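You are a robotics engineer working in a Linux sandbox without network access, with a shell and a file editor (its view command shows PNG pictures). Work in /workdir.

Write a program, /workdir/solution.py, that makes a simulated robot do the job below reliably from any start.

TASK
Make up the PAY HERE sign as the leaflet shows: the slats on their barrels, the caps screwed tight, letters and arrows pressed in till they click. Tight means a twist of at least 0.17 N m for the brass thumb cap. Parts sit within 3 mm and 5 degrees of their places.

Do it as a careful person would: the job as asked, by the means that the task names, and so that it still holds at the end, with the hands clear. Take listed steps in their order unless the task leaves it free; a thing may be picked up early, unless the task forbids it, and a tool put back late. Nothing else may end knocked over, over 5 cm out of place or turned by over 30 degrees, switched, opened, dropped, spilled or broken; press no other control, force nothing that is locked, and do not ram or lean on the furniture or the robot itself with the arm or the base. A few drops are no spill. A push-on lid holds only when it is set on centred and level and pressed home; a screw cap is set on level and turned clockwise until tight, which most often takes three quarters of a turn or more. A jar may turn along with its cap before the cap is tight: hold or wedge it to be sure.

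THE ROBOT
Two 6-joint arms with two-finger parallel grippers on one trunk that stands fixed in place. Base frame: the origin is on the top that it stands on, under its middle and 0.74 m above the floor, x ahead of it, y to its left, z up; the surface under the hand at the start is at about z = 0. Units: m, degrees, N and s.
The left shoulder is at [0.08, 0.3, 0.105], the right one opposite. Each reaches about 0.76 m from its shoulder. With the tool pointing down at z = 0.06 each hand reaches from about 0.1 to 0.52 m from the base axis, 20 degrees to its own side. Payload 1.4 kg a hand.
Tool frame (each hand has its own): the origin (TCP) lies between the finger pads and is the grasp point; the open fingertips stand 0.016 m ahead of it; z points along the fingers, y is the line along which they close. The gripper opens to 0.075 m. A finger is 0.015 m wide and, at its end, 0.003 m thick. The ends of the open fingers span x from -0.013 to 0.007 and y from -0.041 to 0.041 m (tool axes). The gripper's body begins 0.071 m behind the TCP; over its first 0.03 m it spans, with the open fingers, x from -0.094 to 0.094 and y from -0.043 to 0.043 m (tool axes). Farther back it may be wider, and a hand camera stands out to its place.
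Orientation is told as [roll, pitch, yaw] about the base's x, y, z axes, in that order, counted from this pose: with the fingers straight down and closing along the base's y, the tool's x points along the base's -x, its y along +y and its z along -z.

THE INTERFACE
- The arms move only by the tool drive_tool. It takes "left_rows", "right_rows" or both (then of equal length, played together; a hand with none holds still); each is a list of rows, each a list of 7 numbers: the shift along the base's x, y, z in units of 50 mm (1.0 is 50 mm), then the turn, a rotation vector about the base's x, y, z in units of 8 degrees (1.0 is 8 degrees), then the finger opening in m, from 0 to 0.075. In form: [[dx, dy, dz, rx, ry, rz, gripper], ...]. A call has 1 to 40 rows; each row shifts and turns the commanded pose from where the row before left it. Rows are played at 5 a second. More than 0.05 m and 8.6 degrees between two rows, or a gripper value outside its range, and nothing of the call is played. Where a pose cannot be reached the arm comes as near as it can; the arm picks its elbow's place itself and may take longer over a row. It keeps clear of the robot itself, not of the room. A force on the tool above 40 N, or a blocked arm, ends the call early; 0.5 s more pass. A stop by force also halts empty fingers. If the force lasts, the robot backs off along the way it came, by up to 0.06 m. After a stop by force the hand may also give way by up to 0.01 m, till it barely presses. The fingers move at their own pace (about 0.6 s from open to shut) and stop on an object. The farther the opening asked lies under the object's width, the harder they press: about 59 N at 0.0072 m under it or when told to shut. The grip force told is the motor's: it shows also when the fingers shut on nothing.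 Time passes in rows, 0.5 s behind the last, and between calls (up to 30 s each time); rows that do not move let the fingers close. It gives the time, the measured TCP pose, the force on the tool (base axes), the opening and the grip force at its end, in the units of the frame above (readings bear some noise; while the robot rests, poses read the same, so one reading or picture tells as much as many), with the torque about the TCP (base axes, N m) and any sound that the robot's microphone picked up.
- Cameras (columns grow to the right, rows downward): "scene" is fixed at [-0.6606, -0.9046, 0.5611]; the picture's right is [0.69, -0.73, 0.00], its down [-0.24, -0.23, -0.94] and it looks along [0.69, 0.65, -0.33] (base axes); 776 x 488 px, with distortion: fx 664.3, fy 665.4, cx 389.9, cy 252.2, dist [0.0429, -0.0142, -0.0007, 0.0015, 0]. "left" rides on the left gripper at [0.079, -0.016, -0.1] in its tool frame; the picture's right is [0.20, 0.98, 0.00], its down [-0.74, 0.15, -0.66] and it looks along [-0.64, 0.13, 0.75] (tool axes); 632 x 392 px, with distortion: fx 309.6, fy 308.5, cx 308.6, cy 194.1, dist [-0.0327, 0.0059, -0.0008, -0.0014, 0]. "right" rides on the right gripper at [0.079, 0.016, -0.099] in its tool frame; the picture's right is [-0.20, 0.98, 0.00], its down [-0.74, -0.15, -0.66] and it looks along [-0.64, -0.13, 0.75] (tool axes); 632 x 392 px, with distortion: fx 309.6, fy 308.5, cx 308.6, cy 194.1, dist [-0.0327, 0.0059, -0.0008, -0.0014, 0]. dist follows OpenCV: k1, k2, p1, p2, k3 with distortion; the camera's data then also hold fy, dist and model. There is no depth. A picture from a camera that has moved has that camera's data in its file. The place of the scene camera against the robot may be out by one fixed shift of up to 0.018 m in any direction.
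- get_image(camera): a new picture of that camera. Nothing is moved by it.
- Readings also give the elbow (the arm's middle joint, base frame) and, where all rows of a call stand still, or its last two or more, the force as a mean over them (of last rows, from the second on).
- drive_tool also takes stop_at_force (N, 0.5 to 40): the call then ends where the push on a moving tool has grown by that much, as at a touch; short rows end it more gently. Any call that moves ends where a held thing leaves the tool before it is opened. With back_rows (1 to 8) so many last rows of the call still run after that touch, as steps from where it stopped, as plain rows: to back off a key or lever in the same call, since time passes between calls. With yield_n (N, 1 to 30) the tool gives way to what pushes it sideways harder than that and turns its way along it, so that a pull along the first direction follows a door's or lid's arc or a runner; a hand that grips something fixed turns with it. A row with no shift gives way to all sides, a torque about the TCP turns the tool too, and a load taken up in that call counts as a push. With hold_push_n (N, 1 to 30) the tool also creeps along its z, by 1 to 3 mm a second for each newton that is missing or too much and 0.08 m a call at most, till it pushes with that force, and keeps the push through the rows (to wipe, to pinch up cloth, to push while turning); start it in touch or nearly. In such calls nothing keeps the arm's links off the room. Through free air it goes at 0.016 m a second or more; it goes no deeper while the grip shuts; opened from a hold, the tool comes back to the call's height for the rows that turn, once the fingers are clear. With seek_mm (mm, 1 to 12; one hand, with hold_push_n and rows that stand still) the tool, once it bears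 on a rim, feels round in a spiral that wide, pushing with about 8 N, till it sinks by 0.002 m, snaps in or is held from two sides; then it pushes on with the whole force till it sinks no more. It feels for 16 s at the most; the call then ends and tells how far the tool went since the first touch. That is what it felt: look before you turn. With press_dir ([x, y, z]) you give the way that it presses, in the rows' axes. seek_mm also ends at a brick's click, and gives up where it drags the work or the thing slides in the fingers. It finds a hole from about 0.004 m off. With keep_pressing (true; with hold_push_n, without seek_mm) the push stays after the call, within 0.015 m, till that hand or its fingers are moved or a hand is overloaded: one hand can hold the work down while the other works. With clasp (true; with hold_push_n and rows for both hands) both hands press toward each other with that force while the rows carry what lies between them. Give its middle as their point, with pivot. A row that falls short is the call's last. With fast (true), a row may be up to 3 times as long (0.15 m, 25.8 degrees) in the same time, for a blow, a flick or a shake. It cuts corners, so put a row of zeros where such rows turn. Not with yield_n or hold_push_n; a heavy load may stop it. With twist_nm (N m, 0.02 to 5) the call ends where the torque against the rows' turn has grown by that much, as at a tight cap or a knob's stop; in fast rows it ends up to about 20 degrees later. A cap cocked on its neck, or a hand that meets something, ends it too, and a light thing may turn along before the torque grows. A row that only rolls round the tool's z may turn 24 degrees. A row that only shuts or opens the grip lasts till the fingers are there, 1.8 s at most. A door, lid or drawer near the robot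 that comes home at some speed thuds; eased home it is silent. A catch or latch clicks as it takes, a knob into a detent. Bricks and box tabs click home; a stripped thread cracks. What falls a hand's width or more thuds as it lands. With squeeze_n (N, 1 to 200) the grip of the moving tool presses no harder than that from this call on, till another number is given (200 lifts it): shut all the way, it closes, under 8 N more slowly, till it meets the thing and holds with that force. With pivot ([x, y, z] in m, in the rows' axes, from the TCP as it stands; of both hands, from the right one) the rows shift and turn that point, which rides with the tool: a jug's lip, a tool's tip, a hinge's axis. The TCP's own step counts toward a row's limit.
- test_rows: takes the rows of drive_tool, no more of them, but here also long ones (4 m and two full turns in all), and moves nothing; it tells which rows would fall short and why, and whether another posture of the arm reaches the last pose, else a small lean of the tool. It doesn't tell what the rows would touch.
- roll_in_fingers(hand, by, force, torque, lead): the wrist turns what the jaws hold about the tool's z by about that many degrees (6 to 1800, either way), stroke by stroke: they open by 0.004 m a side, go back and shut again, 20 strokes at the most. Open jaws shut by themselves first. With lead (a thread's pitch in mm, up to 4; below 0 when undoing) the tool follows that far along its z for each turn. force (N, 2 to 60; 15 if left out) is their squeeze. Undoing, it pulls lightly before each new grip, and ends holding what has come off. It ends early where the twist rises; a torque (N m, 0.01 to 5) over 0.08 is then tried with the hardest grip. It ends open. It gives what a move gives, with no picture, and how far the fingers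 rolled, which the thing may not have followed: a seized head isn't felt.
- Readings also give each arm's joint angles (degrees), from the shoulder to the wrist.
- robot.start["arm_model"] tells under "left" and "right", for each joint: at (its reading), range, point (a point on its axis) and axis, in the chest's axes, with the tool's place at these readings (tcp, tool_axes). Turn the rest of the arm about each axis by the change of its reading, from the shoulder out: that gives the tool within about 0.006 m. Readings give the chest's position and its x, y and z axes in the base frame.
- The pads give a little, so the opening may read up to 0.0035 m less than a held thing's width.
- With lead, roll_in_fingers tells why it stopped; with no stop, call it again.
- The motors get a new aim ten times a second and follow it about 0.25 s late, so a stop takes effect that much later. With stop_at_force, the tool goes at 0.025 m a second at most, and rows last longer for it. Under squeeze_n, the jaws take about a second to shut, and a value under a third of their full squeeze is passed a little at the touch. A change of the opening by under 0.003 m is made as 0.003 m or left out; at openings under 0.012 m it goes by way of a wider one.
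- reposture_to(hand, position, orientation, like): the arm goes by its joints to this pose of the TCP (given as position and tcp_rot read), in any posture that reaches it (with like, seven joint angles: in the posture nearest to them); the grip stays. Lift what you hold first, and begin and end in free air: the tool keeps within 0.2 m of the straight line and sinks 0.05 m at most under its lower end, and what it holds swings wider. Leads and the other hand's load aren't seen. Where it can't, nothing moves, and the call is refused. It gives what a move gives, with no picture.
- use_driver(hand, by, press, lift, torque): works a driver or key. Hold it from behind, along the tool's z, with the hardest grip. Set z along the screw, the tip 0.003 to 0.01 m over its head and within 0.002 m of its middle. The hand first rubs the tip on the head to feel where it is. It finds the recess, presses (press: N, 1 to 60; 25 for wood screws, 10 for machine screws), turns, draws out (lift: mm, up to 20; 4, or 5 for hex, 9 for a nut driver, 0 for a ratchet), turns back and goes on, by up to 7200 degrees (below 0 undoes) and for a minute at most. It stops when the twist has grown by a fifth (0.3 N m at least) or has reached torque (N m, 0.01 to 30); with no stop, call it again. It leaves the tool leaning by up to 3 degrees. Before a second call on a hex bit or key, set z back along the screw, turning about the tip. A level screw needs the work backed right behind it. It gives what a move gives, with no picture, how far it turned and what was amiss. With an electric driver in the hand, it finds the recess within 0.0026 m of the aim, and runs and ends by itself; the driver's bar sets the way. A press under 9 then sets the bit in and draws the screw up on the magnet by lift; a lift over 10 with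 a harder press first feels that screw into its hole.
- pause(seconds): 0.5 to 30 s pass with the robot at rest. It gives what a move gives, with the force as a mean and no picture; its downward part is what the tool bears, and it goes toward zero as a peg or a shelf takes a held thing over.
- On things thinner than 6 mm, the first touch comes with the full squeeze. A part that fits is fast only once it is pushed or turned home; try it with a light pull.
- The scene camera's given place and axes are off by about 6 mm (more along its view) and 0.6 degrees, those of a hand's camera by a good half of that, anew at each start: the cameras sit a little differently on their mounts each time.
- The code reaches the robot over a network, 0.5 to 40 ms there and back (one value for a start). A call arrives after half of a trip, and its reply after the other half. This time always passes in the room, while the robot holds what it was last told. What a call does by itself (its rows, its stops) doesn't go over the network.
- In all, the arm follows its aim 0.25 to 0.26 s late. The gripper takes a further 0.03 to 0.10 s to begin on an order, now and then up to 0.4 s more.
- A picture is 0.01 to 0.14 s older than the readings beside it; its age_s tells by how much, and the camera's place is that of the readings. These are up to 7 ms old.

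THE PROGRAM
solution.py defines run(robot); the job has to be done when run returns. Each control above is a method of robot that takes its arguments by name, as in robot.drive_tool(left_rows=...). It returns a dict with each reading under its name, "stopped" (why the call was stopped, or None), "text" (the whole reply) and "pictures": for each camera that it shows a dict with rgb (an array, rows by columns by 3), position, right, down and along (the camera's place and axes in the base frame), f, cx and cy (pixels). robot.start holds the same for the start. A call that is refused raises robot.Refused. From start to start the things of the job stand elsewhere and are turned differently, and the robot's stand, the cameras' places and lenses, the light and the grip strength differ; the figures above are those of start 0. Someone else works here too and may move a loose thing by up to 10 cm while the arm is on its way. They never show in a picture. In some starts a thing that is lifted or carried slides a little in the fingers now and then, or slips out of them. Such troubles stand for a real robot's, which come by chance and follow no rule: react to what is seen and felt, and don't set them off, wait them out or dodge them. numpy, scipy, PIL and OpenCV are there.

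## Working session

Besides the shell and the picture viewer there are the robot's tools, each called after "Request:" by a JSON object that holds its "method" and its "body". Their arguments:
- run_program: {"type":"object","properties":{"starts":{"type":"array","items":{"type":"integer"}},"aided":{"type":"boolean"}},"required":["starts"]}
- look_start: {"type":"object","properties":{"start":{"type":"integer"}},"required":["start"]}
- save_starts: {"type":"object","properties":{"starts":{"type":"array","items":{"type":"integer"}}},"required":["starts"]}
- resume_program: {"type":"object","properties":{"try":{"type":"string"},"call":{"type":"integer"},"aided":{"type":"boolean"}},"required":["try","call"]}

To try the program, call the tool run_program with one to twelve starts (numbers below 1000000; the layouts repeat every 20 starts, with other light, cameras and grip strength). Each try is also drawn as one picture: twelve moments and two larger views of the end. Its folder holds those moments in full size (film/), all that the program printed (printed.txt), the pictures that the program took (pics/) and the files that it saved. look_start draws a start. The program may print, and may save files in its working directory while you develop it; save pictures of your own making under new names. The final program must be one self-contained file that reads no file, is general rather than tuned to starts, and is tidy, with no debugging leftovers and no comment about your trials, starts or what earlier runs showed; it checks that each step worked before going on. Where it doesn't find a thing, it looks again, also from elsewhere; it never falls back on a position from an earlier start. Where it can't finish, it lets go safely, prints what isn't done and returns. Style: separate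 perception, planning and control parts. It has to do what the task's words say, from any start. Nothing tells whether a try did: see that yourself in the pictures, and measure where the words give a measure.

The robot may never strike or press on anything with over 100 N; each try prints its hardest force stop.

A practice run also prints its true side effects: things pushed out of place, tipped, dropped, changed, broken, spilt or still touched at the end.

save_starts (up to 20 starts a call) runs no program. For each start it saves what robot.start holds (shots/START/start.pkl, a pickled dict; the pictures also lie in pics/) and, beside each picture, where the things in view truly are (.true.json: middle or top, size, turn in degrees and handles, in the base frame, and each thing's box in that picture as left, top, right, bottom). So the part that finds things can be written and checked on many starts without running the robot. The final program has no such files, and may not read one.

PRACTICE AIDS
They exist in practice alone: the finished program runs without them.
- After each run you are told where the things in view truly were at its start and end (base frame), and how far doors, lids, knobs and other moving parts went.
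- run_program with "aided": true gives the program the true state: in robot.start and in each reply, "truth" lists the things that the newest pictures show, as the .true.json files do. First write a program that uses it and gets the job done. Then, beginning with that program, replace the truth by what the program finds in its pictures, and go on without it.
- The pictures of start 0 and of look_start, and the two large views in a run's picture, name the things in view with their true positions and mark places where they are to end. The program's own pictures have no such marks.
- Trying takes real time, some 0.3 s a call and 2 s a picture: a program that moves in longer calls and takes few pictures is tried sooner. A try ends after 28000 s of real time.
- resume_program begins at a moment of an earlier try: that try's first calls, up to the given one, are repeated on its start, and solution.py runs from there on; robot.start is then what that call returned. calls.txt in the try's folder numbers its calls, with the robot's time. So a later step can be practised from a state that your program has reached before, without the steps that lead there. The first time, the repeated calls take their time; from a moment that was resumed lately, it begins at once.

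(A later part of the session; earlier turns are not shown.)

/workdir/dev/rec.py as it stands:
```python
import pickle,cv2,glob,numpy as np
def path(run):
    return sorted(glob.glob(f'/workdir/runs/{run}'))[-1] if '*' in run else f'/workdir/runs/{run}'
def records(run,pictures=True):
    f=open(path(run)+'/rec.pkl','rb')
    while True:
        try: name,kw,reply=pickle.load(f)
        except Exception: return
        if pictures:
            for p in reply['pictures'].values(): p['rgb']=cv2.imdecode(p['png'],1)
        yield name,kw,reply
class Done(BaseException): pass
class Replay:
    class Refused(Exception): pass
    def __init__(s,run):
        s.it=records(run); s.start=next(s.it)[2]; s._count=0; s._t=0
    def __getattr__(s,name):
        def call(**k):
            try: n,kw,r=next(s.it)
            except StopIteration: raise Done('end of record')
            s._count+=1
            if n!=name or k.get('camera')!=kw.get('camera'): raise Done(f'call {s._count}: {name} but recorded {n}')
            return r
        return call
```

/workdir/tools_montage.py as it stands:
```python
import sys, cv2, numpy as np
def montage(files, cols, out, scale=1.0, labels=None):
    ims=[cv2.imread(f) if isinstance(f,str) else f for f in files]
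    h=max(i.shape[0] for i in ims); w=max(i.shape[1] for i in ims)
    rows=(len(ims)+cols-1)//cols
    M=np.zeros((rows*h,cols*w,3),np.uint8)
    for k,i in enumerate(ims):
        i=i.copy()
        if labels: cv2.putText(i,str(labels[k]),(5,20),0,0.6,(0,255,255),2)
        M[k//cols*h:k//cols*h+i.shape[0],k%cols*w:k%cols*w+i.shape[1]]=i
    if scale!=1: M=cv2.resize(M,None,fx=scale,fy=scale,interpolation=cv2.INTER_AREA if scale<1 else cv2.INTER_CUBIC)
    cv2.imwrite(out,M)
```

```bash
cd /workdir && cat src/60_planning.py
```

```text
# =====================================================================
# Planning: grasps, places to set a part down, and ways through the air
# =====================================================================

# Where a part can be pinched: x, y (mm), the direction away from the camera (degrees), width (mm), cost.
PINCHES = {
    "E": [(-1, 0, 0, 44, 0), (-1, 0, 180, 44, 0), (-1.5, 0, 90, 25.8, 0.5), (-1.5, 0, -90, 25.8, 0.5)],
    "H": [(0, 0, 90, 32.6, 0), (0, 0, -90, 32.6, 0), (11, 0, 0, 44, 0.5), (-11, 0, 180, 44, 0.5)],
    "P": [(-9, 0, 0, 44, 0), (-9, 0, 180, 44, 0), (0, 8, 90, 32, 0.7), (0, 8, -90, 32, 0.7)],
    "R": [(-10, 0, 0, 44, 0), (-10, 0, 180, 44, 0), (-0.7, 8.5, 90, 32.2, 0.7), (-0.7, 8.5, -90, 32.2, 0.7)],
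    "A": [(6.5, 0, 0, 44, 0), (-6.5, 0, 180, 44, 0)],
    "Y": [(0, -12, -90, 10.3, 0.5), (6, 0, 0, 44, 0), (-6, 0, 180, 44, 0)],
    "arrow": [(0, 9, 90, 12.4, 0), (0, 0, 0, 44, 1), (0, 0, 180, 44, 1)],
    "barrel": [(0, 0, heading, 20, 0) for heading in range(0, 360, 15)],
    "cap": [(0, 0, heading, 25, 0) for heading in range(0, 360, 15)],
    **{slat: [(0, 0, 0, 56, 0), (0, 0, 180, 56, 0)] for slat in SLATS},
}
# Pinches that are good enough to fetch a part, but not to fit it.
ROUGH_PINCHES = {
    "A": [(1.6 * s, -16.6, heading * s, 36.7, 1) for s in (-1, 1) for heading in (73, -107)],
    "Y": [(0, -17, 90, 10.3, 1)],
    "arrow": [(0, 15, -90, 12.4, 1)] + [(7 * s, -9.8, heading * s, 26.3, 1) for s in (-1, 1) for heading in (130, -50)],
    **{slat: [(x, 0, heading, 56, abs(x) / 12) for x in (-50, -25, 25, 50) for heading in (0, 180)] for slat in SLATS},
}
PINCH_DEPTH = {"barrel": 0.013, "cap": 0.0105}
LIFT = 0.022
REGRASP_COST = 9.0
PARKED = np.array([55, -5, 115, 75, 0, 0]) * DEG
SURVEY = np.array([(swing, 6, 99, 81, -40, -75) for swing in (65, 35, 5, -20, -45)] + [(-40, 0, 100, 78, 0, 0)]
                  + [(swing, 4, 101, 81, 40, 85) for swing in (-70, -45, -20, 5, 30, 58)]) * DEG
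LOOKOUTS = np.array([(swing, *reach, sway, roll) for swing in range(-100, 101, 20)
                     for reach in ((-14, 114, 80), (4, 98, 80), (22, 78, 83), (40, 54, 85))
                     for sway in (-35, 0, 35) for roll in (-110, -55, 0, 55, 110)]) * DEG


def mirrored(hand, q):
    return q * (SIDE[hand], 1, 1, 1, SIDE[hand], SIDE[hand])


@dataclass(eq=False)
class Grasp:
    offset: np.ndarray   # the tool in the part's axes
    width: float
    opening: float
    tilt: float          # about the line along which the fingers close
    cost: float
    square: bool         # whether the pads lie flat on the part from the first
    settled: np.ndarray  # the offset once the squeeze has turned the part flat to the pads


@dataclass(eq=False)
class Carry:
    """One trip of a part, to its slot or to a place from where it is easier to take."""
    cost: float
    hand: str
    grasp: Grasp
    goal: np.ndarray
    final: bool


def pinch_grasp(kind, pinch, tilt, lean=0, askew=0, square=True):
    """The grasp with the tool tilted in its fingers' plane, leaning across it and turned askew; None if too shallow."""
    x, y, heading, width, cost = pinch
    cost += abs(tilt) / 8 + (tilt / 20) ** 2 + abs(lean) / 5 + (lean / 12) ** 2 + abs(askew) / 8
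    tilt, lean, askew, width = tilt * DEG, lean * DEG, askew * DEG, width * MM
    opening = min(MAX_OPENING, round(width + (0.012 if lean else 0.014) + 0.012 * abs(askew), 3))
    slope = width / 2 * abs(np.tan(lean))
    depth = min(PINCH_DEPTH.get(kind, 0.009) + slope, HEIGHT[kind] - 0.001 - (opening / 2 + 0.002) * abs(np.sin(lean)))
    depth -= 0.005 * abs(np.sin(tilt))
    if depth + 0.004 * abs(np.sin(tilt)) - slope < 0.003:
        return None
    offset, settled = (pose(rz(heading * DEG + share * askew) @ rx(share * lean) @ ry(-tilt) @ DOWN, (x * MM, y * MM, -depth))
                       @ pose(None, (0, 0, -FINGERTIP)) for share in (1, 0))
    return Grasp(offset, width, opening, tilt, cost, square and not (lean or askew), settled)


@functools.lru_cache(maxsize=None)
def grasps(kind):
    return [pinch_grasp(kind, pinch, tilt) for pinch in PINCHES[kind] for tilt in (0, 10, 20, 30, 38, -12, -24)]


@functools.lru_cache(maxsize=None)
def rough_grasps(kind):
    pinches = [(pinch, True) for pinch in PINCHES[kind]] + [(pinch, False) for pinch in ROUGH_PINCHES.get(kind, ())]
    ways = list(itertools.product((0, 10, 20, 30, 38, -12, -24, -32, -39), (0,) if kind in SLATS else range(-35, 36, 7),
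                                  (0, -14, 14) if kind in LETTERS else (0,)))
    wide = list(filter(None, (pinch_grasp(kind, pinch, *way, square) for pinch, square in pinches for way in ways)))
    return wide + [replace(grasp, opening=round(grasp.width + 0.006, 3), cost=grasp.cost + 3) for grasp in wide if grasp.square]


@functools.lru_cache(maxsize=None)
def gripper_points(hand, opening):
    """Points on the outside of the gripper, its camera and the wrist, in the tool's axes."""
    edges = [FINGER_OUTER, FINGER_FRONT, np.vstack([FINGER_BACK, (-0.094, 0.01, -0.071)]),
             np.array([(-5.6, 2, 15.8), (-28, 6, -13), (-50, 18, -52)]) * MM]
    line = np.vstack([np.linspace(a, b, 5)[:-1] for edge in edges for a, b in zip(edge, edge[1:])])
    cube = np.array(list(itertools.product((-1, 1), repeat=3)))
    body = [(x, y, z) for x in (-0.094, -0.045, 0.012) for y in (-0.05, 0, 0.05) for z in (-0.071, -0.11)]
    wrist = [(x, y, z) for x in (-0.085, -0.005) for y in (-0.04, 0.04) for z in (-0.16, -0.22)]
    return np.vstack([finger_points(line, -1, opening), finger_points(line, 1, opening), body, wrist,
                      CAMERA_MOUNT[hand][:3, 3] + (0.006, 0, -0.006) + 0.02 * cube])


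def skin(kind):
    """Points all over a part's underside."""
    outline = footprint(kind)
    if kind in SLATS:
        outline = np.array([(x, y) for x in np.linspace(-0.15, 0.15, 21) for y in (-0.028, 0, 0.028)])
    return at_height(np.vstack([outline, (0, 0)]), -HEIGHT[kind])


class Obstacles:
    """The bench's height map, grown by a few margins."""
    CORE, TIGHT, NEAR, WIDE = -0.002, 0.002, 0.006, 0.014

    def __init__(self, heights):
        self.grown = {margin: (cv2.dilate if margin > 0 else cv2.erode)(heights, disc(2 * abs(margin) / FINE.pace + 1.5))
                      for margin in (self.CORE, self.TIGHT, self.NEAR, self.WIDE)}

    def room(self, points, margin):
        """The least height of a cloud of points, or of each of many, over the grown map."""
        return np.min(points[..., 2] - FINE.value(self.grown[margin], points), axis=-1)

    def crowding(self, points):
        core, tight = (np.clip(-self.room(points, margin), 0, 0.02) for margin in (self.CORE, self.TIGHT))
        return ((core > 0) * 12 + core * 1500 + (tight > 0) * 7 + tight * 300
                + (self.room(points, self.NEAR) < -0.001) * 2.0 + (self.room(points, self.WIDE) < -0.001) * 0.7)


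class Planner:
    def __init__(self, world):
        self.world, self.estimator = world, world.estimator
        self.failures = []   # tool poses that did not work, with their hands

    def slack(self, hand, T):
        """How far the joints stay from their limits at these tool poses; negative if out of reach."""
        q, (low, high) = self.estimator.joints(hand, T), self.estimator.limits(hand)
        return np.nan_to_num(np.minimum(q - low, high - q).min(axis=-1), nan=-1.0)

    def visit_cost(self, hand, poses, options, obstacles, rise=LIFT):
        """For each of a part's poses and each grasp, the cost of bringing the tool there from above."""
        tools = poses[:, None] @ np.array([grasp.offset for grasp in options])
        slack = np.minimum(self.slack(hand, tools), self.slack(hand, raised(tools, rise)))
        cost = np.where(slack > 1.5 * DEG, 2 * np.exp(-slack / (5 * DEG)), np.inf)
        openings = np.array([grasp.opening for grasp in options])
        for opening in np.unique(openings):
            chosen = np.isfinite(cost) & (openings == opening)
            if chosen.any():
                low = tools[chosen]
                room = np.minimum(*(body_room(hand, self.estimator.joints(hand, T), opening) for T in (low, raised(low, rise))))
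                cost[chosen] += np.where(room > -0.004, 6 * np.exp(-np.maximum(room, -0.004) / 0.005), np.inf)
                cost[chosen] += obstacles.crowding(apply(low, gripper_points(hand, opening)))
        for failed in (T for other, T in self.failures if other == hand):
            alike = np.einsum("...ij,ij", tools[..., :3, :3], failed[:3, :3]) > 1 + 2 * np.cos(22 * DEG)
            cost += 7 * (alike & (norm(tools[..., :3, 3] - failed[:3, 3]) < 0.02))
        return cost

    def allows(self, hand, tools, opening, obstacles, margin=Obstacles.TIGHT, room=0.0):
        """Whether the tool can have these poses without meeting anything."""
        return ((self.slack(hand, tools) > 1.5 * DEG) & (body_room(hand, self.estimator.joints(hand, tools), opening) > 0.003)
                & (obstacles.room(apply(tools, gripper_points(hand, opening)), margin) > room))

    def taking_cost(self, hand, poses, options, obstacles):
        return self.visit_cost(hand, poses, options, obstacles) + [grasp.cost for grasp in options]

    def fitting_cost(self, hand, slot, obstacles):
        """The poses in which a part fills its slot, and for each of them and each grasp the cost of fitting it."""
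        turns = np.arange(0, 360, 15) if slot.kind in BRASS else (0, 180) if slot.kind == "H" else (0,)
        seats = self.world.place_of(slot) @ pose(rz(np.array(turns) * DEG))
        cost = self.visit_cost(hand, seats, grasps(slot.kind), obstacles, LEAD_IN[slot.kind] + 0.008)
        if slot.kind == "cap":   # leave room for a first stroke
            cost = cost + np.minimum(np.roll(cost, 7, axis=0), 3)
        tilts = np.abs([grasp.tilt for grasp in grasps(slot.kind)])
        return seats, cost + np.where(tilts > (0 if slot.kind == "cap" else 21 * DEG), np.inf, tilts / (4 * DEG))

    def resting_places(self, kind, obstacles):
        """The poses in which a part can be set down on a free, level top between the arms."""
        poses = []
        for x, y in itertools.product(np.arange(0.09, 0.47, 0.02), np.arange(-0.44, 0.45, 0.02)):
            floor = self.world.floor(x, y)[0]
            if kind in SLATS or (floor == 0 and abs(y) < 0.3 or abs(floor - PLATE_SIZE[2]) < 0.002) and (
                    obstacles.room(at_height(circle(0.018 if kind in BRASS else 0.028, 12, (x, y)), floor),
                                   obstacles.NEAR) > -0.002
                    and obstacles.room(np.array([[x, y, floor]]), obstacles.WIDE) > -0.002):
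                poses += [flat(x, y, floor + HEIGHT[kind], yaw * DEG) for yaw in range(0, 360, 15 if kind in SLATS else 30)]
        poses = np.array(poses).reshape(-1, 4, 4)
        if kind in SLATS:
            underside = apply(poses, skin(kind))
            level = np.abs(FINE.value(obstacles.grown[obstacles.TIGHT], underside) - underside[..., 2]) < 0.002
            poses = poses[(obstacles.room(underside, obstacles.NEAR) > -0.002) & level[:, 15:48].all(axis=1)]
        return poses

    def direct_carry(self, part, slot, obstacles):
        options, plans = grasps(part.kind), []
        for hand in HANDS:
            seats, cost = self.fitting_cost(hand, slot, obstacles)
            cost = cost + self.taking_cost(hand, part.pose[None], options, obstacles)
            seat, k = np.unravel_index(np.argmin(cost), cost.shape)
            plans.append(Carry(cost[seat, k], hand, options[k], seats[seat], True))
        return min(plans, key=lambda plan: plan.cost)

    def onward_cost(self, part, places, slot, obstacles):
        """For each place, what it costs to take the part by way of it to its slot."""
        same = 12 if slot.kind in BRASS else 1   # a round part's turn makes no difference
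        costs = [self.taking_cost(hand, places[::same], grasps(slot.kind), obstacles)
                 + self.fitting_cost(hand, slot, obstacles)[1].min(axis=0) for hand in HANDS]
        distance = norm(places[:, :2, 3] - self.world.place_of(slot)[:2, 3])
        return (np.minimum(np.repeat(np.min(costs, axis=(0, 2)), same), 30 + 50 * distance)
                + 2 * norm(places[:, :2, 3] - part.pose[:2, 3]))

    def staged_carry(self, part, slot, obstacles):
        """The best trip to a resting place on the way to the slot."""
        places = self.resting_places(part.kind, obstacles)
        plans = [Carry(np.inf, None, None, None, False)]
        if not len(places):
            return plans[0]
        onward = self.onward_cost(part, places, slot, obstacles) + REGRASP_COST
        for hand in HANDS:
            taking = self.taking_cost(hand, part.pose[None], rough_grasps(part.kind), obstacles)[0]
            best = [k for k in np.argsort(taking)[:10] if np.isfinite(taking[k])]
            if best:
                options = [rough_grasps(part.kind)[k] for k in best]
                settled = [replace(grasp, offset=grasp.settled) for grasp in options]
                cost = taking[best] + self.visit_cost(hand, places, settled, obstacles) + onward[:, None]
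                place, k = np.unravel_index(np.argmin(cost), cost.shape)
                plans.append(Carry(cost[place, k], hand, options[k], places[place], False))
        return min(plans, key=lambda plan: plan.cost)

    def resting_place(self, hand, part, grasp, slot):
        """Where to set down a part that is held with this grasp."""
        obstacles = Obstacles(self.world.heights())
        places = self.resting_places(part.kind, obstacles)
        if not len(places):
            return part.pose
        cost = self.visit_cost(hand, places, [grasp], obstacles)[:, 0] + self.onward_cost(part, places, slot, obstacles)
        return places[np.argmin(cost)] if np.isfinite(cost.min()) else part.pose

    def next_carry(self, slots):
        """The easiest trip of any part toward any of these slots, as part, slot and carry; None if there is none."""
        world, plans = self.world, []
        begun = {world.slot_under(part): part for part in world.stock() if world.slot_under(part) in slots}
        for part in world.stock():
            fitting = [slot for slot in slots if slot.kind == part.kind and (begun.get(slot) is part or not begun)]
            obstacles = Obstacles(world.heights(without=part)) if fitting else None
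            for slot in fitting:
                carry = self.direct_carry(part, slot, obstacles)
                in_the_way = any(other is not part and gap(other.pose, carry.goal) < 0.03 for other in world.loose)
                plans.append((carry.cost + 2 * gap(part.pose, carry.goal) + 30 * in_the_way, part, slot, carry))
        if plans and not begun and min(plan[0] for plan in plans) > REGRASP_COST:
            for part, slot in {part: slot for _, part, slot, _ in plans}.items():
                carry = self.staged_carry(part, slot, Obstacles(world.heights(without=part)))
                plans.append((carry.cost, part, slot, carry))
        plans = [plan for plan in plans if np.isfinite(plan[0])]
        return min(plans, key=lambda plan: plan[0])[1:] if plans else None

    def stroke(self, hand, seat, grasp):
        """The least and the greatest angle to which a cap can be turned from the pose seat with this grasp."""
        angles = np.arange(-250, 251, 5) * DEG
        free = self.allows(hand, seat @ pose(rz(angles)) @ grasp.offset, grasp.opening, Obstacles(self.world.heights()))
        return (np.max(angles[~free & (angles < 0)], initial=angles[0]) + 7 * DEG,
                np.min(angles[~free & (angles > 0)], initial=angles[-1]) - 7 * DEG)

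    def next_lookout(self, hand_in_use):
        """The hand and the joint readings from which most is to be found; None if all has been looked at."""
        obstacles, best = Obstacles(self.world.heights()), (1.5, None)
        for hand in HANDS:
            view = self.world.last_view[hand]
            tools, cover = self.estimator.tool(hand, LOOKOUTS, 0), view.cover(grow=15)
            free = self.allows(hand, tools, 0.03, obstacles, obstacles.WIDE, 0.05) & (tools[:, 1, 3] * SIDE[hand] > -0.1)
            for q, tool in zip(LOOKOUTS[free], tools[free]):
                gain = self.world.doubt @ clearness(view, tool @ view.mount, cover) * (1 if hand == hand_in_use else 0.7)
                best = max(best, (gain, (hand, q)), key=lambda choice: choice[0])
        return best[1]

    def reachable_above(self, hand, T, rise, opening):
        """A pose over T, drawn back toward the arm's base as far as the joints ask."""
        inward = (BASE[hand] - T[:3, 3]) * (1, 1, 0)
        inward /= norm(inward)
        poses = np.array([pose(turn(np.cross((0, 0, 1), inward) * lean) @ T[:3, :3], T[:3, 3] + rise * (inward * back + (0, 0, 1)))
                          for lean, back in itertools.product(np.arange(0, 31, 3) * DEG, (0, 0.3, 0.6, -0.4))])
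        free = self.allows(hand, poses, round(opening, 3), Obstacles(self.world.heights()), Obstacles.NEAR, 0.005)
        return poses[np.argmax(free)] if free.any() else raised(T, LIFT)

    def route(self, hand, start, goal, opening, load=()):
        """Joint readings to pass through, so that the hand and the points of its load stay clear on the way."""
        obstacles = Obstacles(self.world.heights())
        points = np.vstack([gripper_points(hand, round(opening, 2)), *load])

        def drawn_in(q, share, swung, aside):
            return q + share * (np.r_[q[0] * (1 - swung) + aside * DEG, np.array([-8, 108, 80]) * DEG, q[4:]] - q)

        @functools.lru_cache(maxsize=None)
        def room(a, b):
            q = np.linspace(a, b, int(np.abs(np.subtract(a, b)).max() / (2 * DEG)) + 2)
            reached = apply(self.estimator.tool(hand, q, 0), points)
            return np.stack([obstacles.room(reached, obstacles.WIDE), obstacles.room(reached, obstacles.TIGHT),
                             body_room(hand, q, opening, load)], axis=-1)

        ends = [(share, 0, 0) for share in (0, 0.15, 0.3, 0.5, 0.75, 1)] + [(share, 0.6, 0) for share in (0.3, 0.6, 1)]
        ends += [(share, 0, aside) for share in (0.55, 0.9) for aside in (-28, -14, 14, 28)]
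        best = (-np.inf, [goal])
        for up, down in sorted(itertools.product(ends, ends), key=lambda pair: np.abs(pair).sum()):
            way = list(dict.fromkeys(map(tuple, (start, drawn_in(start, *up), drawn_in(goal, *down), goal))))
            if len(way) < 2:
                break
            rooms = np.concatenate([room(a, b) for a, b in zip(way, way[1:])])
            growth = np.array([0.003, 0.003, 0.001]) * (np.arange(len(rooms))[:, None] - 1)
            wanted = np.minimum((0.016, 0.016, 0.012), np.minimum(rooms[0] + growth, rooms[-1] + growth[::-1]))
            spare = np.sum(np.clip((rooms - wanted).min(axis=0), -0.05, 0) * (0.2, 1, 1))
            if spare > best[0] + 0.0005:
                best = (spare, [np.array(q) for q in way[1:]])
            if spare >= 0:
                break
        log('route', hand, 'spare', best[0] * 1000) if -1 < best[0] < 0 else None  #D
        return best[1]
```

```bash
cd /workdir && cat src/50_finding.py
```

```text
# =====================================================================
# Perception: finding things without knowing where they are
# =====================================================================

def disc(diameter):
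    size = int(diameter) // 2 * 2 + 1
    return cv2.getStructuringElement(cv2.MORPH_ELLIPSE, (size, size))


@dataclass
class Grid:
    """A level raster; rows run along x and columns along y."""
    corner: np.ndarray
    shape: tuple
    pace: float

    def points(self, z):
        cells = np.moveaxis(np.indices(self.shape), 0, -1) * self.pace + self.corner
        return np.dstack([cells, np.full(self.shape, z)])

    def cells(self, points):
        return np.round((np.asarray(points)[..., :2] - self.corner) / self.pace).astype(int)

    def value(self, image, points):
        cells = np.clip(self.cells(np.nan_to_num(points)), 0, np.array(self.shape) - 1)
        return image[cells[..., 0], cells[..., 1]]

    def hull(self, points, margin=0.0):
        """The mask of the cells under the points' hull."""
        mask = np.zeros(self.shape, np.uint8)
        outline = cv2.convexHull(self.cells(points)[:, ::-1].astype(np.int32))
        cv2.fillConvexPoly(mask, outline, 1)
        cv2.polylines(mask, [outline], True, 1, int(2 * margin / self.pace) + 1)
        return mask > 0


BENCH = Grid(np.array([-0.15, -0.9]), (240, 450), 0.004)
FINE = Grid(BENCH.corner, (480, 900), 0.002)


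def steep(view, points):
    """Which points the camera looks down on, from not too far."""
    sight = view.camera[:3, 3] - points
    return (sight[..., 2] > 0.5 * norm(sight)) & (norm(sight) < 0.55)


def from_above(view, image, grid, z, cover):
    """The image laid out on the grid at the height z, and where it is known."""
    points = grid.points(z)
    inside = apply(inv(view.camera), points)
    return view.sample(image, view.project(inside)), view.shows(cover, inside) & steep(view, points)


def table_colour(views):
    """The commonest pale colour ahead of the robot."""
    ahead = Grid(np.array([0.1, -0.5]), (40, 100), 0.01)
    colours = np.vstack([colour[known] for colour, known in (
        from_above(view, view.rgb, ahead, 0, view.cover(grow=6)) for view in views)]).astype(np.float32) + 1
    pale = colours[colours.max(axis=1) < 1.45 * colours.min(axis=1)]
    return np.median(pale[pale[:, 1] > 0.7 * np.percentile(pale[:, 1], 75)], axis=0)


def dark_spots(view, cover, z):
    """Where on a top at the height z there are small black discs."""
    red = view.colours(0.7)[..., 0]
    around = cv2.morphologyEx(red, cv2.MORPH_OPEN, disc(3))
    around = cv2.morphologyEx(around, cv2.MORPH_CLOSE, disc(np.clip(4.5 / (view.camera[2, 3] - z), 11, 41)))
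    dark = ((red < 0.62 * around) & (around > 0.35)).astype(np.uint8)
    _, _, stats, centres = cv2.connectedComponentsWithStats(dark)
    width, height, area = stats[1:, 2:].T
    good = (area >= 4) & (area > 0.5 * width * height) & (width < 2.5 * height) & (height < 2.5 * width)
    if not good.any():
        return np.zeros((0, 2))
    points = view.ground(centres[1:][good], z)
    return points[steep(view, points) & view.shows(cover, apply(inv(view.camera), points)), :2]


def slat_guesses(slat, spots, count=3):
    """Poses that lay the slat's holes on the most spots, each as x, y, yaw and scale."""
    holes = np.vstack([peg_holes(slat), [(-STUD_X, 0), (STUD_X, 0)]]) @ (1, 1j)
    spots = spots[:90] @ (1, 1j)
    a, b = np.triu_indices(len(holes), 1)
    i, j = np.nonzero(np.abs(np.abs(spots[:, None] - spots) - 0.11) < 0.06)
    factor = (spots[j] - spots[i])[:, None] / (holes[b] - holes[a])
    pair, model = np.nonzero(np.abs(np.abs(factor) - 1) < 0.08)
    factor = factor[pair, model]
    origin = spots[i[pair]] - factor * holes[a[model]]
    if not len(origin):
        return []
    laid = origin[:, None] + factor[:, None] * holes
    miss, nearest = cKDTree(np.c_[spots.real, spots.imag]).query(np.dstack([laid.real, laid.imag]),
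                                                                 distance_upper_bound=0.003)
    merit = np.clip(1 - (miss / 0.004) ** 2, 0, 1).sum(axis=1)
    guesses = []
    while len(guesses) < count and merit.max() > 4.2:
        best = np.argmax(merit)
        met = np.isfinite(miss[best])
        turned, middle = np.polyfit(holes[met], spots[nearest[best, met]], 1)
        guesses.append((middle.real, middle.imag, np.angle(turned), abs(turned)))
        merit[(np.abs(origin - middle) < 0.01) & (np.abs(factor - turned) < 0.2)] = merit[best] = 0
    return guesses


def find_slat(view, slat, heights):
    """The slat's fit in this picture, found by the pattern of its holes at about one of these heights."""
    eye, cover = view.camera[:3, 3], view.cover()
    for z in heights:
        for x, y, yaw, scale in slat_guesses(slat, dark_spots(view, cover, z)):
            T = flat(*(eye + (np.array([x, y, z]) - eye) / scale), yaw)
            fit = fit_edges(view, functools.partial(model_edges, slat), inv(view.camera) @ T, spread(5, 10, 4, 3), cover,
                            (4, 3, 2, 1.5, 1.5))
            if fit and fit.found > 0.7 and fit.shown > 0.3:
                return fit
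    return None


def plate_guess(views):
    """The rough pose of the biggest green patch; its far side is the top, unless the marks show on the near one."""
    votes = np.zeros(BENCH.shape)
    for view in views:
        colour, known = from_above(view, view.colours(1.5), BENCH, PLATE_SIZE[2], view.cover())
        green = (colour[..., 1] > 1.25 * colour[..., 0]) & (colour[..., 1] > 0.2)
        votes += known * np.where(green, 1, -0.6)
    patch = cv2.morphologyEx((votes > 0).astype(np.uint8), cv2.MORPH_OPEN, np.ones((2, 2), np.uint8))
    count, labels, stats, _ = cv2.connectedComponentsWithStats(cv2.morphologyEx(patch, cv2.MORPH_CLOSE, disc(5)))
    if count < 2:
        return None
    points = BENCH.points(0)[labels == 1 + np.argmax(stats[1:, cv2.CC_STAT_AREA])][:, :2]
    middle, size, angle = cv2.minAreaRect(points.astype(np.float32))
    if abs(max(size) - PLATE_SIZE[0]) > 0.04 or abs(min(size) - PLATE_SIZE[1]) > 0.04:
        return None
    yaw = (angle * DEG + (np.pi / 2 if size[0] < size[1] else 0)) % np.pi
    near, far = (flat(*middle, PLATE_SIZE[2], yaw - turned) for turned in (0, np.pi))
    marks = [sum(best_match(view, lambda eye: PLATE_MARKS, inv(view.camera) @ jiggled(T, 0.008, 0.001), view.cover())[1] ** 3
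                 for view in views) for T in (near, far)]
    return near if marks[0] > 1.5 * marks[1] else far


def leaflet_pose(grey):
    """Where the leaflet stands, told by its foot: a long dark line between the table and the paler paper."""
    along = np.linspace(-0.5, 0.5, 40) * (LEAFLET_WIDTH - 0.02)
    ends = [(x, side * (LEAFLET_WIDTH / 2 + inward), -np.sign(inward) / 12) for x in (0.012, 0.02, 0.028)
            for side in (-1, 1) for inward in (-0.02, -0.012, 0.016, 0.024)]
    pattern = np.array([(x, y, weight / 40) for y in along for x, weight in ((-0.016, 0.6), (-0.004, -2), (0.012, 1.4))] + ends)
    middles = Grid(np.array([0.35, -0.4]), (90, 200), BENCH.pace).points(0)[..., :2].reshape(-1, 2)
    best = (0.15, None)
    for yaw in np.arange(-12, 12.1, 1) * DEG:
        score = BENCH.value(grey, middles[:, None] + pattern[:, :2] @ rz(yaw)[:2, :2].T) @ pattern[:, 2]
        if score.max() > best[0]:
            best = (score.max(), flat(*middles[np.argmax(score)], 0, yaw))
    return best[1]


def leaflet_edges(eye):
    """The leaflet's two sides: of its flat foot if seen from outside, else of its leaning sheet."""
    sides = []
    for side in (-1, 1):
        corner = np.array([0, side * LEAFLET_WIDTH / 2, 0])
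        way = (1, 0, 0) if (eye - corner)[1] * side > 0 else (np.sin(LEAFLET_LEAN), 0, np.cos(LEAFLET_LEAN))
        sides.append(line_edges(corner, corner + 0.1 * np.array(way), (0, side, 0), 0.004, LIGHT_FALLS))
    return Edges.join(sides)


def centred_leaflet(views, T):
    """The leaflet's pose, shifted along its foot till its sides meet the pictures'."""
    shifts = np.arange(-0.02, 0.0201, 0.001)
    scores = np.zeros(len(shifts))
    for view in views:
        cover = view.cover()
        for k, shift in enumerate(shifts):
            X = inv(view.camera) @ T @ flat(0, shift, 0)
            edges = leaflet_edges(inv(X)[:3, 3])
            seen = view.shows(cover, apply(X, edges.points))
            scores[k] += np.sum(seen * np.tanh(view.change(*view.trace(edges, X), edges.mix) / 5))
    return T @ flat(0, shifts[np.argmax(np.convolve(scores, np.ones(3), "same"))], 0)


def fixed_heights(views, flat_things):
    """The height map of what stands on the bench and is no part: boxes, leaflet, letter holder and the robot's feet."""
    total, seen, brown = np.zeros(BENCH.shape), np.zeros(BENCH.shape), np.ones(BENCH.shape, bool)
    for view in views:
        colour, known = from_above(view, view.colours(1.0), BENCH, 0, view.cover(grow=6))
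        total, seen = total + known * colour[..., 1], seen + known
        brown &= ~known | (colour[..., 0] > 1.3 * colour[..., 2])
    taken = np.any([BENCH.hull(points, 0.016) for points in flat_things], axis=0)
    brown = cv2.morphologyEx((brown & (seen > 0) & ~taken).astype(np.uint8), cv2.MORPH_CLOSE, disc(3))
    count, labels = cv2.connectedComponents(cv2.morphologyEx(brown, cv2.MORPH_OPEN, np.ones((2, 2), np.uint8)))
    spots = np.vstack([dark_spots(view, view.cover(), PEGBOARD_HEIGHT) for view in views])
    holes = np.bincount(BENCH.value(labels, spots), minlength=count)
    cells = BENCH.points(0)
    heights = np.zeros(BENCH.shape)
    for label in range(1, count):
        patch = cells[labels == label][:, :2].astype(np.float32)
        area = len(patch) * BENCH.pace ** 2
        if holes[label] > 12 and 0.02 < area < 0.05:
            heights[BENCH.hull(cv2.boxPoints(cv2.minAreaRect(patch)))] = PEGBOARD_HEIGHT
        elif area > 0.003:
            heights[BENCH.hull(patch) if area < 0.07 else labels == label] = BOX_HEIGHT
    grey = np.where((seen > 0) & ~taken & (heights == 0), total / np.maximum(seen, 1), 1.0)
    leaflet = leaflet_pose(np.clip(grey, 0.55, 1.4))
    cells = FINE.points(0)
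    heights = BENCH.value(heights, cells).astype(np.float32)
    if leaflet is not None:
        behind, aside, _ = np.moveaxis(apply(inv(centred_leaflet(views, leaflet)), cells), -1, 0)
        under = (behind > -0.004) & (np.abs(aside) < LEAFLET_WIDTH / 2 + 0.001)
        heights[under] = np.minimum(0.02 + behind[under] / np.tan(LEAFLET_LEAN), 0.35)
    for hand in HANDS:
        offset = cells - BASE[hand]
        heights[(np.abs(offset[..., 0]) < 0.04) & (np.abs(offset[..., 1]) < 0.105)] = 0.004
        heights[norm(offset[..., :2]) < 0.045] = 0.16
    heights[norm(cells[..., :2]) < 0.056] = 0.04
    heights[(cells[..., 0] < 0) & (np.abs(cells[..., 1]) < 0.03)] = 0.06
    return heights


def part_tint(colour, kind):
    """How much each pixel has the colour of this kind of part."""
    red, green, blue = np.moveaxis(colour, -1, 0) + 0.03
    if kind in BRASS:
        return (np.minimum(red, green) - blue) / (green + blue)
    return (red - green) / (red + green) if kind == "arrow" else blue / 2


def part_seeds(view, mask):
    """Points where the picture has a small white, red or brass patch within the mask, each with the kinds it may be."""
    colour = view.colours(1.0)
    per_metre = view.focal[0] / max(view.camera[2, 3] - 0.02, 0.1)
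    white = tuple(kind for kind in LETTERS if kind != "arrow")
    seeds = []
    for kinds, width, least, contrast in ((white, 0.022, 0.8, 0.085), (("arrow",), 0.045, 0.6, 0.1), (BRASS, 0.042, 0.6, 0.11)):
        tint = part_tint(colour, kinds[0])
        size = int(width * per_metre)
        patches = cv2.morphologyEx(tint, cv2.MORPH_TOPHAT, np.ones((size, size), np.uint8)) > contrast
        patches &= mask & (tint > {white: 0.5, ("arrow",): 0.19, BRASS: 0.17}[kinds])
        patches = cv2.morphologyEx(patches.astype(np.uint8), cv2.MORPH_OPEN, disc(0.0035 * per_metre))
        _, _, stats, centres = cv2.connectedComponentsWithStats(patches)
        centres = centres[1:][stats[1:, cv2.CC_STAT_AREA] > least * 1e-4 * per_metre ** 2]
        points = view.ground(centres, 0.016) if len(centres) else []
        seeds += [(point, kinds) for point in points if steep(view, point)]
    return seeds


STENCIL, STENCIL_YAWS = Grid(np.full(2, -0.030), (41, 41), 0.0015), np.arange(0, 360, 7.5) * DEG


@functools.lru_cache(maxsize=None)
def stencils(kind):
    """For each yaw, +1 inside the letter and -1 in a band around it."""
    fine = Grid(STENCIL.corner - 0.0005, (123, 123), 0.0005)
    result = []
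    for yaw in STENCIL_YAWS:
        shape = np.zeros(fine.shape, np.uint8)
        cv2.fillPoly(shape, [fine.cells(ring @ rz(yaw)[:2, :2].T)[:, ::-1].astype(np.int32) for ring in OUTLINES[kind]], 1)
        signed = 2.0 * shape - cv2.dilate(shape, disc(17))
        result.append(cv2.resize(signed, STENCIL.shape, interpolation=cv2.INTER_AREA).ravel())
    return np.array(result, np.float32)


def letter_guesses(view, point, kinds, z, count=3):
    """The kinds, places and yaws whose stencils agree best with the picture round this point."""
    patch = Grid(point[:2] + STENCIL.corner - 10 * STENCIL.pace, (61, 61), STENCIL.pace)
    tint = view.sample(part_tint(view.colours(0.8), kinds[0]), view.pixels(patch.points(z)))
    windows = np.lib.stride_tricks.sliding_window_view(tint, STENCIL.shape).reshape(21 * 21, -1).T
    guesses = []
    for kind in kinds:
        signed = stencils(kind)
        weight = np.abs(signed) / np.abs(signed).sum(axis=1, keepdims=True)
        centred = np.sign(signed) - np.sum(weight * np.sign(signed), axis=1, keepdims=True)
        variance = (weight @ windows ** 2 - (weight @ windows) ** 2 + 1e-4) * np.sum(weight * centred ** 2, axis=1)[:, None]
        agreement = (weight * centred) @ windows / np.sqrt(variance)
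        for _ in range(2):
            turned, window = np.unravel_index(np.argmax(agreement), agreement.shape)
            middle = point[:2] + (np.array(divmod(window, 21)) - 10) * STENCIL.pace
            guesses.append((float(agreement.max()), kind, *middle, STENCIL_YAWS[turned]))
            agreement[np.abs(wrap(STENCIL_YAWS - STENCIL_YAWS[turned])) < 40 * DEG] = -1
    guesses.sort(reverse=True)
    return [guess[1:] for guess in guesses[:count] if guess[0] > max(0.5, guesses[0][0] - 0.12)]


def measure(view, kind, guess, cover, shift=0.003, turned=6 * DEG):
    """The pose and fit of a part that lies near the pose guess."""
    on_slat = kind in BRASS and guess[2, 3] > PLATE_SIZE[2] + SLAT_TOP   # brass mirrors the wood
    edges_from = functools.partial(outline_edges if on_slat else model_edges, kind)
    expected = inv(view.camera) @ guess
    pace = max(1.3 * norm(expected[:3, 3]) / view.focal[0], shift / 10)
    yaws = (0,) if kind in BRASS else np.linspace(-turned, turned, 2 * int(turned / (3 * DEG)) + 1)
    start, _ = best_match(view, edges_from, inv(view.camera) @ jiggled(guess, shift, pace, yaws), cover)
    fit = fit_edges(view, edges_from, start, spread(5, 0.6, 3 if kind in LEAN else 0.7, 8), cover, (3, 2, 1.5))
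    return (view.camera @ fit.X, fit) if fit else (guess, None)


def shows_brass(view, T, cover):
    """Whether the picture has brass round the point T rather than steel; None if it does not tell."""
    points = apply(T, at_height(np.vstack([(0, 0), circle(0.0015, 6), circle(0.003, 10)]), 0))
    inside = apply(inv(view.camera), points)
    if not np.all(view.shows(cover, inside) & steep(view, points) & (norm(inside) < 0.35)):
        return None
    tints = np.sort(part_tint(view.sample(view.colours(0.6), view.project(inside)), "cap"))
    log('    stud tint', tints[:3] * 100, norm(inside[0]))  #D
    return True if tints[1] > 0.21 else False if tints[1] < 0.05 else None


def quality(fit):
    if fit is None:
        return 0.0
    return fit.found * min(1.0, 0.1 + fit.shown) - 0.3 * max(0.0, fit.scatter - 0.2) - min(0.1, 0.002 * fit.strain)


PAD_MIDDLE = pose(None, (0, 0, 0.011))


def in_fingers(view, kind, last, anchor, firm=True):
    """How a held part sits in the tool's axes, and whether it has slid from the pose anchor; None if it is not seen."""
    edges_from, cover, camera = functools.partial(outline_edges, kind), view.cover(grow=2), inv(view.mount)

    def fit_from(start, prior, sigma):
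        lever = adjoint(inv(prior) @ PAD_MIDDLE) * np.r_[sigma[:3] * MM, sigma[3:] * DEG]
        return fit_edges(view, edges_from, camera @ start, lever @ lever.T, cover, (6, 4, 3, 2, 1.5), camera @ prior)

    def merit(fit):
        return fit.found - 0.003 * fit.strain if fit and fit.found > 0.5 else -1

    loose = np.array([3, 0.4, 3, 0.6, 6, 0.8] if firm else [3, 1.5, 3, 6, 6, 6])
    steady = fit_from(last, anchor, np.array([1, 0.4, 0.6, 0.6, 1.5 if kind in SLATS + tuple(LEAN) else 0.7, 0.8]) if firm else loose)
    slid = None
    if merit(steady) < 0.88:
        swings = np.linspace(-1, 1, 13) * (9 if kind in SLATS else 24) * DEG
        slides = np.array([pose(ry(swing), (x * MM, 0, z * MM)) for x in range(-9, 10) for swing in swings for z in range(-6, 7, 2)])
        start = inv(camera) @ best_match(view, edges_from, camera @ PAD_MIDDLE @ slides @ inv(PAD_MIDDLE) @ last, cover)[0]
        slid = fit_from(start, blend(start, last, 0.3), loose)
    log('    in_fingers', kind, *[f and (round(f.found, 2), round(f.strain)) for f in (steady, slid)], slid and mm(difference(PAD_MIDDLE, view.mount @ slid.X @ inv(last) @ PAD_MIDDLE)))  #D
    if merit(slid) > max(merit(steady) + 0.15, 0.6):
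        return view.mount @ slid.X, True
    return (view.mount @ steady.X, False) if merit(steady) > 0.3 else None
```

```bash
cd /workdir/dev && cat sm.py lg.sh calls.py | head -90; W=900 python3 sm.py 014
```

```text
"""sm.py NNN [starts]: one line of trips and setbacks per start"""
import sys,glob,re,itertools
for d in sorted(glob.glob(f'/workdir/runs/{sys.argv[1]}_start*'),key=lambda d:int(d.split('start')[-1])):
    if len(sys.argv)>2 and d.split('start')[-1] not in sys.argv[2:]: continue
    out=[]
    for l in open(d+'/log.txt'):
        w=l.split()
        if len(w)<3: continue
        if w[2]=='PLAN': out.append((w[3]+('>' if 'STAGED' in l else ''),w[0]))
        elif w[2]=='SETBACK': out.append(('!'+'_'.join(x for x in w[3:] if x not in('the','in','it','as','does','is','should','of'))[:26],w[0]))
        elif w[2]=='SEARCH': out.append(('s',w[0]))
        elif 'STOP' in l and 'torque' not in l and 'left the tool' not in l and 'on nothing' not in l: out.append(('#stop',w[0]))
        elif 'out of reach' in l: out.append(('#reach',w[0]))
        elif 'SLID' in l: out.append(('~',w[0]))
    txt=[]
    for k,g in itertools.groupby(out,key=lambda x:x[0]):
        g=list(g); txt.append(k+(f'*{len(g)}' if len(g)>1 else '')+(f'@{g[0][1][1:]}' if k[0] in '!#~' else ''))
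    print(d.split('/')[-1],' '.join(txt)[:int(__import__('os').environ.get('W',600))])
#!/bin/bash
# lg.sh run from to [grep -v pattern]
awk -v a=$2 -v b=$3 '{c=substr($1,2)+0} c>=a&&c<=b' /workdir/runs/$1/log.txt | grep -v -E "${4:-XXXX}" | sed -E 's/ +/ /g; s/\[ /[/g; s/ t[0-9]+ / /' | cut -c1-${W:-150}
"""calls.py RUN a b: the calls with the readings of the hand that moved"""
import sys
from rec import *
np.set_printoptions(precision=1,suppress=True,linewidth=200)
for i,(n,k,r) in enumerate(records(sys.argv[1],False)):
    if i>int(sys.argv[3]): break
    if i<int(sys.argv[2]): continue
    if n=='get_image': print(i,'pic',k['camera']); continue
    h='left' if 'left_rows' in k else 'right'; rows=np.array(k[h+'_rows']); o={a:b for a,b in k.items() if 'rows' not in a and a!='press_dir'}
    print(i,h[0],len(rows),'d',np.round(rows[:,:3].sum(0)*50).astype(int),np.round(rows[:,3:6].sum(0)*8).astype(int),f'g{rows[-1,6]*1000:.0f}',o or '','->',np.round(np.array(r[h+'_position'])*1000).astype(int),np.round(r[h+'_tcp_rot']).astype(int),f"w{r[h+'_width']*1000:.1f} gf{r[h+'_grasp_force']:.0f}",'F',np.round(r[h+'_ft_force']).astype(int),r.get('heard',''),(r['stopped'] or '')[:40])
014_start10 barrel*4 oak !oak_not_where_was@168 oak walnut> walnut cap*3 !plate_not_where_was@409 cap cap> !something_way@500 cap> cap arrow P A !plate_not_where_was@660 A !plate_not_where_was@690 arrow> arrow !plate_not_where_was@735 arrow A !plate_not_where_was@789 A !plate_not_where_was@813 Y> !Y_not_where_was@840 s*2 Y>*14
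014_start11 barrel*2 barrel> barrel barrel> !barrel_not_where_was@160 barrel> !barrel_not_where_was@164 barrel> !fingers_did_not_get_round_@177 barrel> barrel oak walnut cap*2 cap> cap cap> cap Y A arrow*2 !arrow_not_where_was@681 s*2 arrow> !something_way@693 #reach@695 P> !P_not_where_was@697 s arrow> !arrow_not_where_was@703 s*41 P> P s*44
014_start12 barrel*2 !barrel_not_where_was@79 s barrel barrel> barrel barrel> barrel oak walnut cap*3 cap> cap Y arrow P arrow> ~@738 arrow !arrow_did_not_click@769 arrow A>*2 !A_not_fingers@830 A> !A_not_where_was@834 A> A H R #stop@923 E*2 ~@981
014_start13 barrel*4 oak walnut> walnut cap*3 !plate_not_where_was@390 cap !something_way@487 cap !something_way@497 cap !something_way@508 cap !something_way@519 cap !something_way@527 cap !cap_not_where_was@531 s*32 cap s*36
014_start14 barrel !barrel_not_where_was@54 barrel*4 oak walnut
014_start15 barrel*2 barrel> barrel barrel> barrel oak walnut cap*2 cap> cap cap> cap arrow Y P arrow> arrow A> !something_way@815 A> !something_way@823 A> !A_not_where_was@829 s !part_slipped_out_fingers@832 s A> !something_way@855 A #stop@867 !something_way@871 A>*2 A #stop*2@920 E !E_not_where_was@939 s*29 E s R H s*35
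014_start16 barrel*4 oak walnut> walnut cap*3 cap> cap arrow P A !plate_not_where_was@819 A !plate_not_where_was@844 Y> A Y !Y_not_where_was@903 #reach*2@904 Y> #reach@906 !way_was_blocked@906 #reach@908 Y> #reach@909 !way_was_blocked@909 #reach@911 Y> #reach@912 !way_was_blocked@912 #reach@914 Y> #reach@915 !way_was_blocked@915 #reach@917 Y> #reach@918 !way_was_blocked@918 #reach@920 Y> #reach@921 !way_was_blocked@921 #reach@923 Y> #reach@924 !way_was_blocked@924 #reach@926 Y> #reach@927 !way_was_blocked@927 #reach@929 Y> #reach@930 !way_was_blocked@930 #reach@932 Y> #reach@933 !way_was_blocked@933 #reach@935 Y> #reach@936 !way_was_blocked@936 #reach@938 Y> #reach@939 !way_was_blocked@939 #reach@941 Y> #reach@942 !way_was_blocked@942 #reach@944 Y> #reach@945 !way_was_blocked@945 #reach@947 Y> #reach@948 !way_was_blocked@948 #reach@950 Y> #reach@951 !way_was_blocked@951 #reach@953 Y> #reach@954 !way
014_start17 s*5 barrel*2 barrel> barrel barrel> barrel oak walnut cap*2 cap> cap cap> cap A P ~@660 arrow*2
014_start18 barrel*3 barrel> barrel oak walnut
014_start19 barrel*4 oak walnut> walnut cap*3 !something_way@389 cap cap> !cap_not_where_was@446 cap> !cap_not_where_was@450 s cap> !cap_not_where_was@456 s cap> !cap_not_where_was@464 s cap> cap arrow P A> A !something_way@638 A !something_way@649 A> A #stop@710 Y arrow> arrow #stop@795 E #stop@826 R H #reach*4@852 !fingers_did_not_get_round_@856 E ~@873 H> H !plate_not_where_was@943 H !plate_not_where_was@968 H !something_way@992 H !something_way@1017 H !plate_not_where_was@1042 H !plate_not_where_was@1067 H !something_way@1093 H !plate_not_where_was@1118 H !plate_not_where_was@1144 H !plate_not_where_was@1166 H !something_way@1193 H !plate_not_where_was@1214 H !plate_not_where_was@1235 H !plate_not_where_was@1255 H !plate_not_where_was@1296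 H !plate_not_where_was@1317 H !plate_not_where_was@1343 H !plate_not_where_was@1364 H !plate_not_where_was@1389
```

```bash
cd /workdir/dev && W=170 ./lg.sh 014_start19 378 392 'track|in_fingers' ; echo; W=170 ./lg.sh 014_start19 436 470 'in_fingers|route'
```

```text
c378 feel cap [-0.1 -0.2 0.4 0.1 -0.5 0. ] w 23.80
c378 hover [-0.7 -0.6 3. -0. -0.5 0.3]
c382 sunk? [0.4 -0.6 -3. -0. 0.1 0. ] [-3.] F [1.3 1.1 1.3]
c382 stroke -8.00 68.00
c383 turned 8.04 height 4.97 [0.6 -0. 4.9 0.2 0.4] M [-18. 14. 1.] F [0.8 2.2 1.4]
c389 SETBACK something is in the way
c391 PLAN cap [280. 87.2 68.6] slot 8 left cost 0.24 final tilt 0.00 w 25.00 

c437 SAID stopped in row 8 (left hand): the torque grew by the amount asked; the commanded pose is now the measured one STOP stopped in row 8 (left hand): the torque grew
c437 turned 44.98 height 0.00 [0.6 1.2 0.9 -0.1 -0.4] M [-12. -9. 0.] F [1.8 0.1 1.3]
c438 twist -35.95 -33.24 [20. 20. 14.] F [0.8 0.3 3.1]
c439 twist -39.95 -36.94 [19. 18. 22.] F [0.4 -0.8 2.2]
c440 twist -43.95 -40.75 [25. 15. 35.] F [-0.6 -0.3 2.1]
c441 twist -47.95 -44.04 [28. 15. 41.] F [0.4 0.4 2.8]
c443 PLAN cap [623.4 -292.4 14.6] slot 6 right cost 20.93 STAGED tilt 20.00 w 25.00 ROUGH
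c446 measured cap (0.4, 1.0, 7) [15.1 -6.7 0.5 0. 0. 1.5]
c446 SETBACK the cap is not where it was
c448 PLAN cap [638.9 -295. 16.1] slot 6 right cost 43.26 STAGED tilt 30.00 w 25.00 ROUGH
c450 measured cap (0.04, 0.96, 0) [-7.1 -0.8 -0. 0. 0. -0. ]
c450 SETBACK the cap is not where it was
c452 SEARCH {'cap'} right [20. 4. 98. 80. -35. -110.] doubt 624.64
c454 PLAN cap [623.3 -293.1 14.4] slot 6 right cost 32.61 STAGED tilt 38.00 w 25.00 ROUGH
c456 measured cap (0.47, 1.0, 5) [-0.2 0.6 -0. 0.3 0. -15.1]
c456 SETBACK the cap is not where it was
c458 SEARCH {'cap'} right [-20. 4. 98. 80. 35. 55.] doubt 758.70
c460 track oak (1.0, 0.14, 27) sur 5
c460 track plate (0.98, 0.29, 54) sur 25
c460 PLAN cap [622.2 -292.6 14.6] slot 6 right cost 38.60 STAGED tilt 38.00 w 25.00 ROUGH
c462 track plate (0.84, 0.21, 41) sur 17
c462 measured cap (0.96, 1.0, 16) [2. 0.4 0.6 1.5 -0.9 15.6]
c464 track plate (0.97, 0.14, 34) sur 41
c464 measured cap (0.49, 1.0, 7) [-0.8 -1.9 0.3 -0.4 -0.2 0.3]
c464 SETBACK the cap is not where it was
c466 SEARCH {'cap'} right [-20. 4. 98. 80. 35. 55.] doubt 943.30
c468 track oak (1.0, 0.16, 30) sur 8
c468 track plate (1.0, 0.29, 55) sur 26
c468 PLAN cap [621.3 -292.9 14.6] slot 6 right cost 37.60 STAGED tilt 38.00 w 25.00 ROUGH
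c470 measured cap (0.89, 1.0, 16) [1.7 0.5 0.6 -0.3 -1.3 -13. ]
```

```bash
cd /workdir/dev && cat tr.py showc.py | head -70; python3 tr.py 014_start19 cap 430 470 | head -30
```

```text
"""tr.py RUN name a b: true poses of the things whose name holds this word, when they change"""
import sys
from rec import *
last=None
for i,(n,k,r) in enumerate(records(sys.argv[1],False)):
    if i>int(sys.argv[4]): break
    if i<int(sys.argv[3]): continue
    s=' '.join(f"{np.round(np.array(t['centre'])*1000).astype(int).tolist()}y{t['yaw']:.0f}t{t['tilt']}".replace(' ','') for t in r.get('truth') or [] if sys.argv[2] in t['name'])
    if s and s!=last: print(i,s); last=s
"""showc.py cols scale crop run:call run:call ... -> tmp/a.png ; crop=1 shows the finger region only; fits of that call are overlaid when crop<0"""
import sys,cv2,numpy as np,pickle
sys.path.insert(0,'/workdir')
from tools_montage import montage
from rec import *
from sol import *
cols,scale,crop=int(sys.argv[1]),float(sys.argv[2]),int(sys.argv[3]); want={}
items=[]
for a in sys.argv[4:]:
    run,cs=a.split(':')
    for c in cs.split(','): items.append((run,int(c)))
got={}
for run in {r for r,_ in items}:
    cs={c for r,c in items if r==run}
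    for i,(n,k,r) in enumerate(records(run,False)):
        if i in cs:
            if n!='get_image': print('no picture',run,i); continue
            got[run,i]=(k['camera'],r['pictures'][k['camera']])
def fits(run,c):
    f=open(path(run)+'/fits.pkl','rb')
    while True:
        try: x=pickle.load(f)
        except Exception: return
        if x[0]==c: yield x[1:]
ims=[];labels=[]
for it in items:
    if it not in got: continue
    h,p=got[it]; p['rgb']=cv2.imdecode(p['png'],1); im=cv2.resize(p['rgb'][...,::-1],None,fx=scale,fy=scale,interpolation=cv2.INTER_CUBIC)
    if crop<0:
        v=View(h,p,0.02)
        for kind,X in fits(*it):
            for u in v.project(apply(X,model_edges(kind,inv(X)[:3,3]).points)):
                if np.all(np.abs(u)<2000): cv2.circle(im,tuple(np.round((u+.5)*scale-.5).astype(int)),0 if scale<2.5 else 1,(255,0,255),-1)
    if abs(crop)==1: im=im[int(90*scale):int(250*scale),int(215*scale):int(405*scale)]
    ims.append(np.ascontiguousarray(im[::-1,::-1])); labels.append(f'{it[0][-2:]} c{it[1]}')
montage(ims,cols,'/workdir/tmp/a.png',labels=labels,scale=1)
430 [277,-186,57]y75t0 [277,86,57]y-30t0 [353,-186,57]y106t0 [618,-293,7]y2t0
436 [277,-185,57]y75t0 [277,87,57]y-30t0 [353,-186,57]y106t0 [618,-293,7]y2t0
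437 [277,-185,57]y75t0 [277,87,57]y-75t0 [353,-186,57]y106t0 [618,-293,7]y2t0
439 [277,-185,57]y75t0 [277,87,57]y-79t0 [353,-186,57]y106t0 [618,-293,7]y2t0
440 [277,-185,57]y75t0 [277,87,57]y-82t0 [353,-186,57]y106t0 [618,-293,7]y2t0
441 [277,-185,57]y75t0 [277,87,57]y-84t0 [353,-186,57]y106t0 [618,-293,7]y2t0
```

```bash
cd /workdir/dev && python3 showc.py 3 1 -2 014_start19:446,450,456,462,464,470 && python3 calls.py 014_start19 383 390
```

```text
383 r 4 d [-1  0  1] [ 0  1 -8] g0 {'twist_nm': 0.2} -> [272  97  86] [  3   4 -53] w23.8 gf56 F [1 2 1]  
384 r 1 d [0 0 0] [0 0 0] g39  -> [272  97  86] [  3   4 -53] w38.6 gf0 F [2 1 2]  
385 r 13 d [-2  1  0] [-1 -6 76] g39  -> [272 100  89] [ 5 -2 22] w38.6 gf0 F [-4 -7 -1]  
386 pic right
387 r 2 d [-1 -1 -6] [0 0 0] g39  -> [268  98  77] [ 4 -1 23] w38.6 gf0 F [1 1 0]  
388 r 2 d [3 1 6] [ 1 -1  0] g39  -> [271 100  86] [ 5 -2 23] w38.6 gf0 F [0 1 0]  
389 r 2 d [ 0 -1 -4] [-1  0  0] g39  -> [271  99  86] [ 4 -2 23] w38.6 gf0 F [-1 -3 -1]  
390 r 1 d [0 0 0] [0 0 0] g39  -> [271  99  86] [ 4 -2 23] w38.6 gf0 F [-1  0  0]  
```

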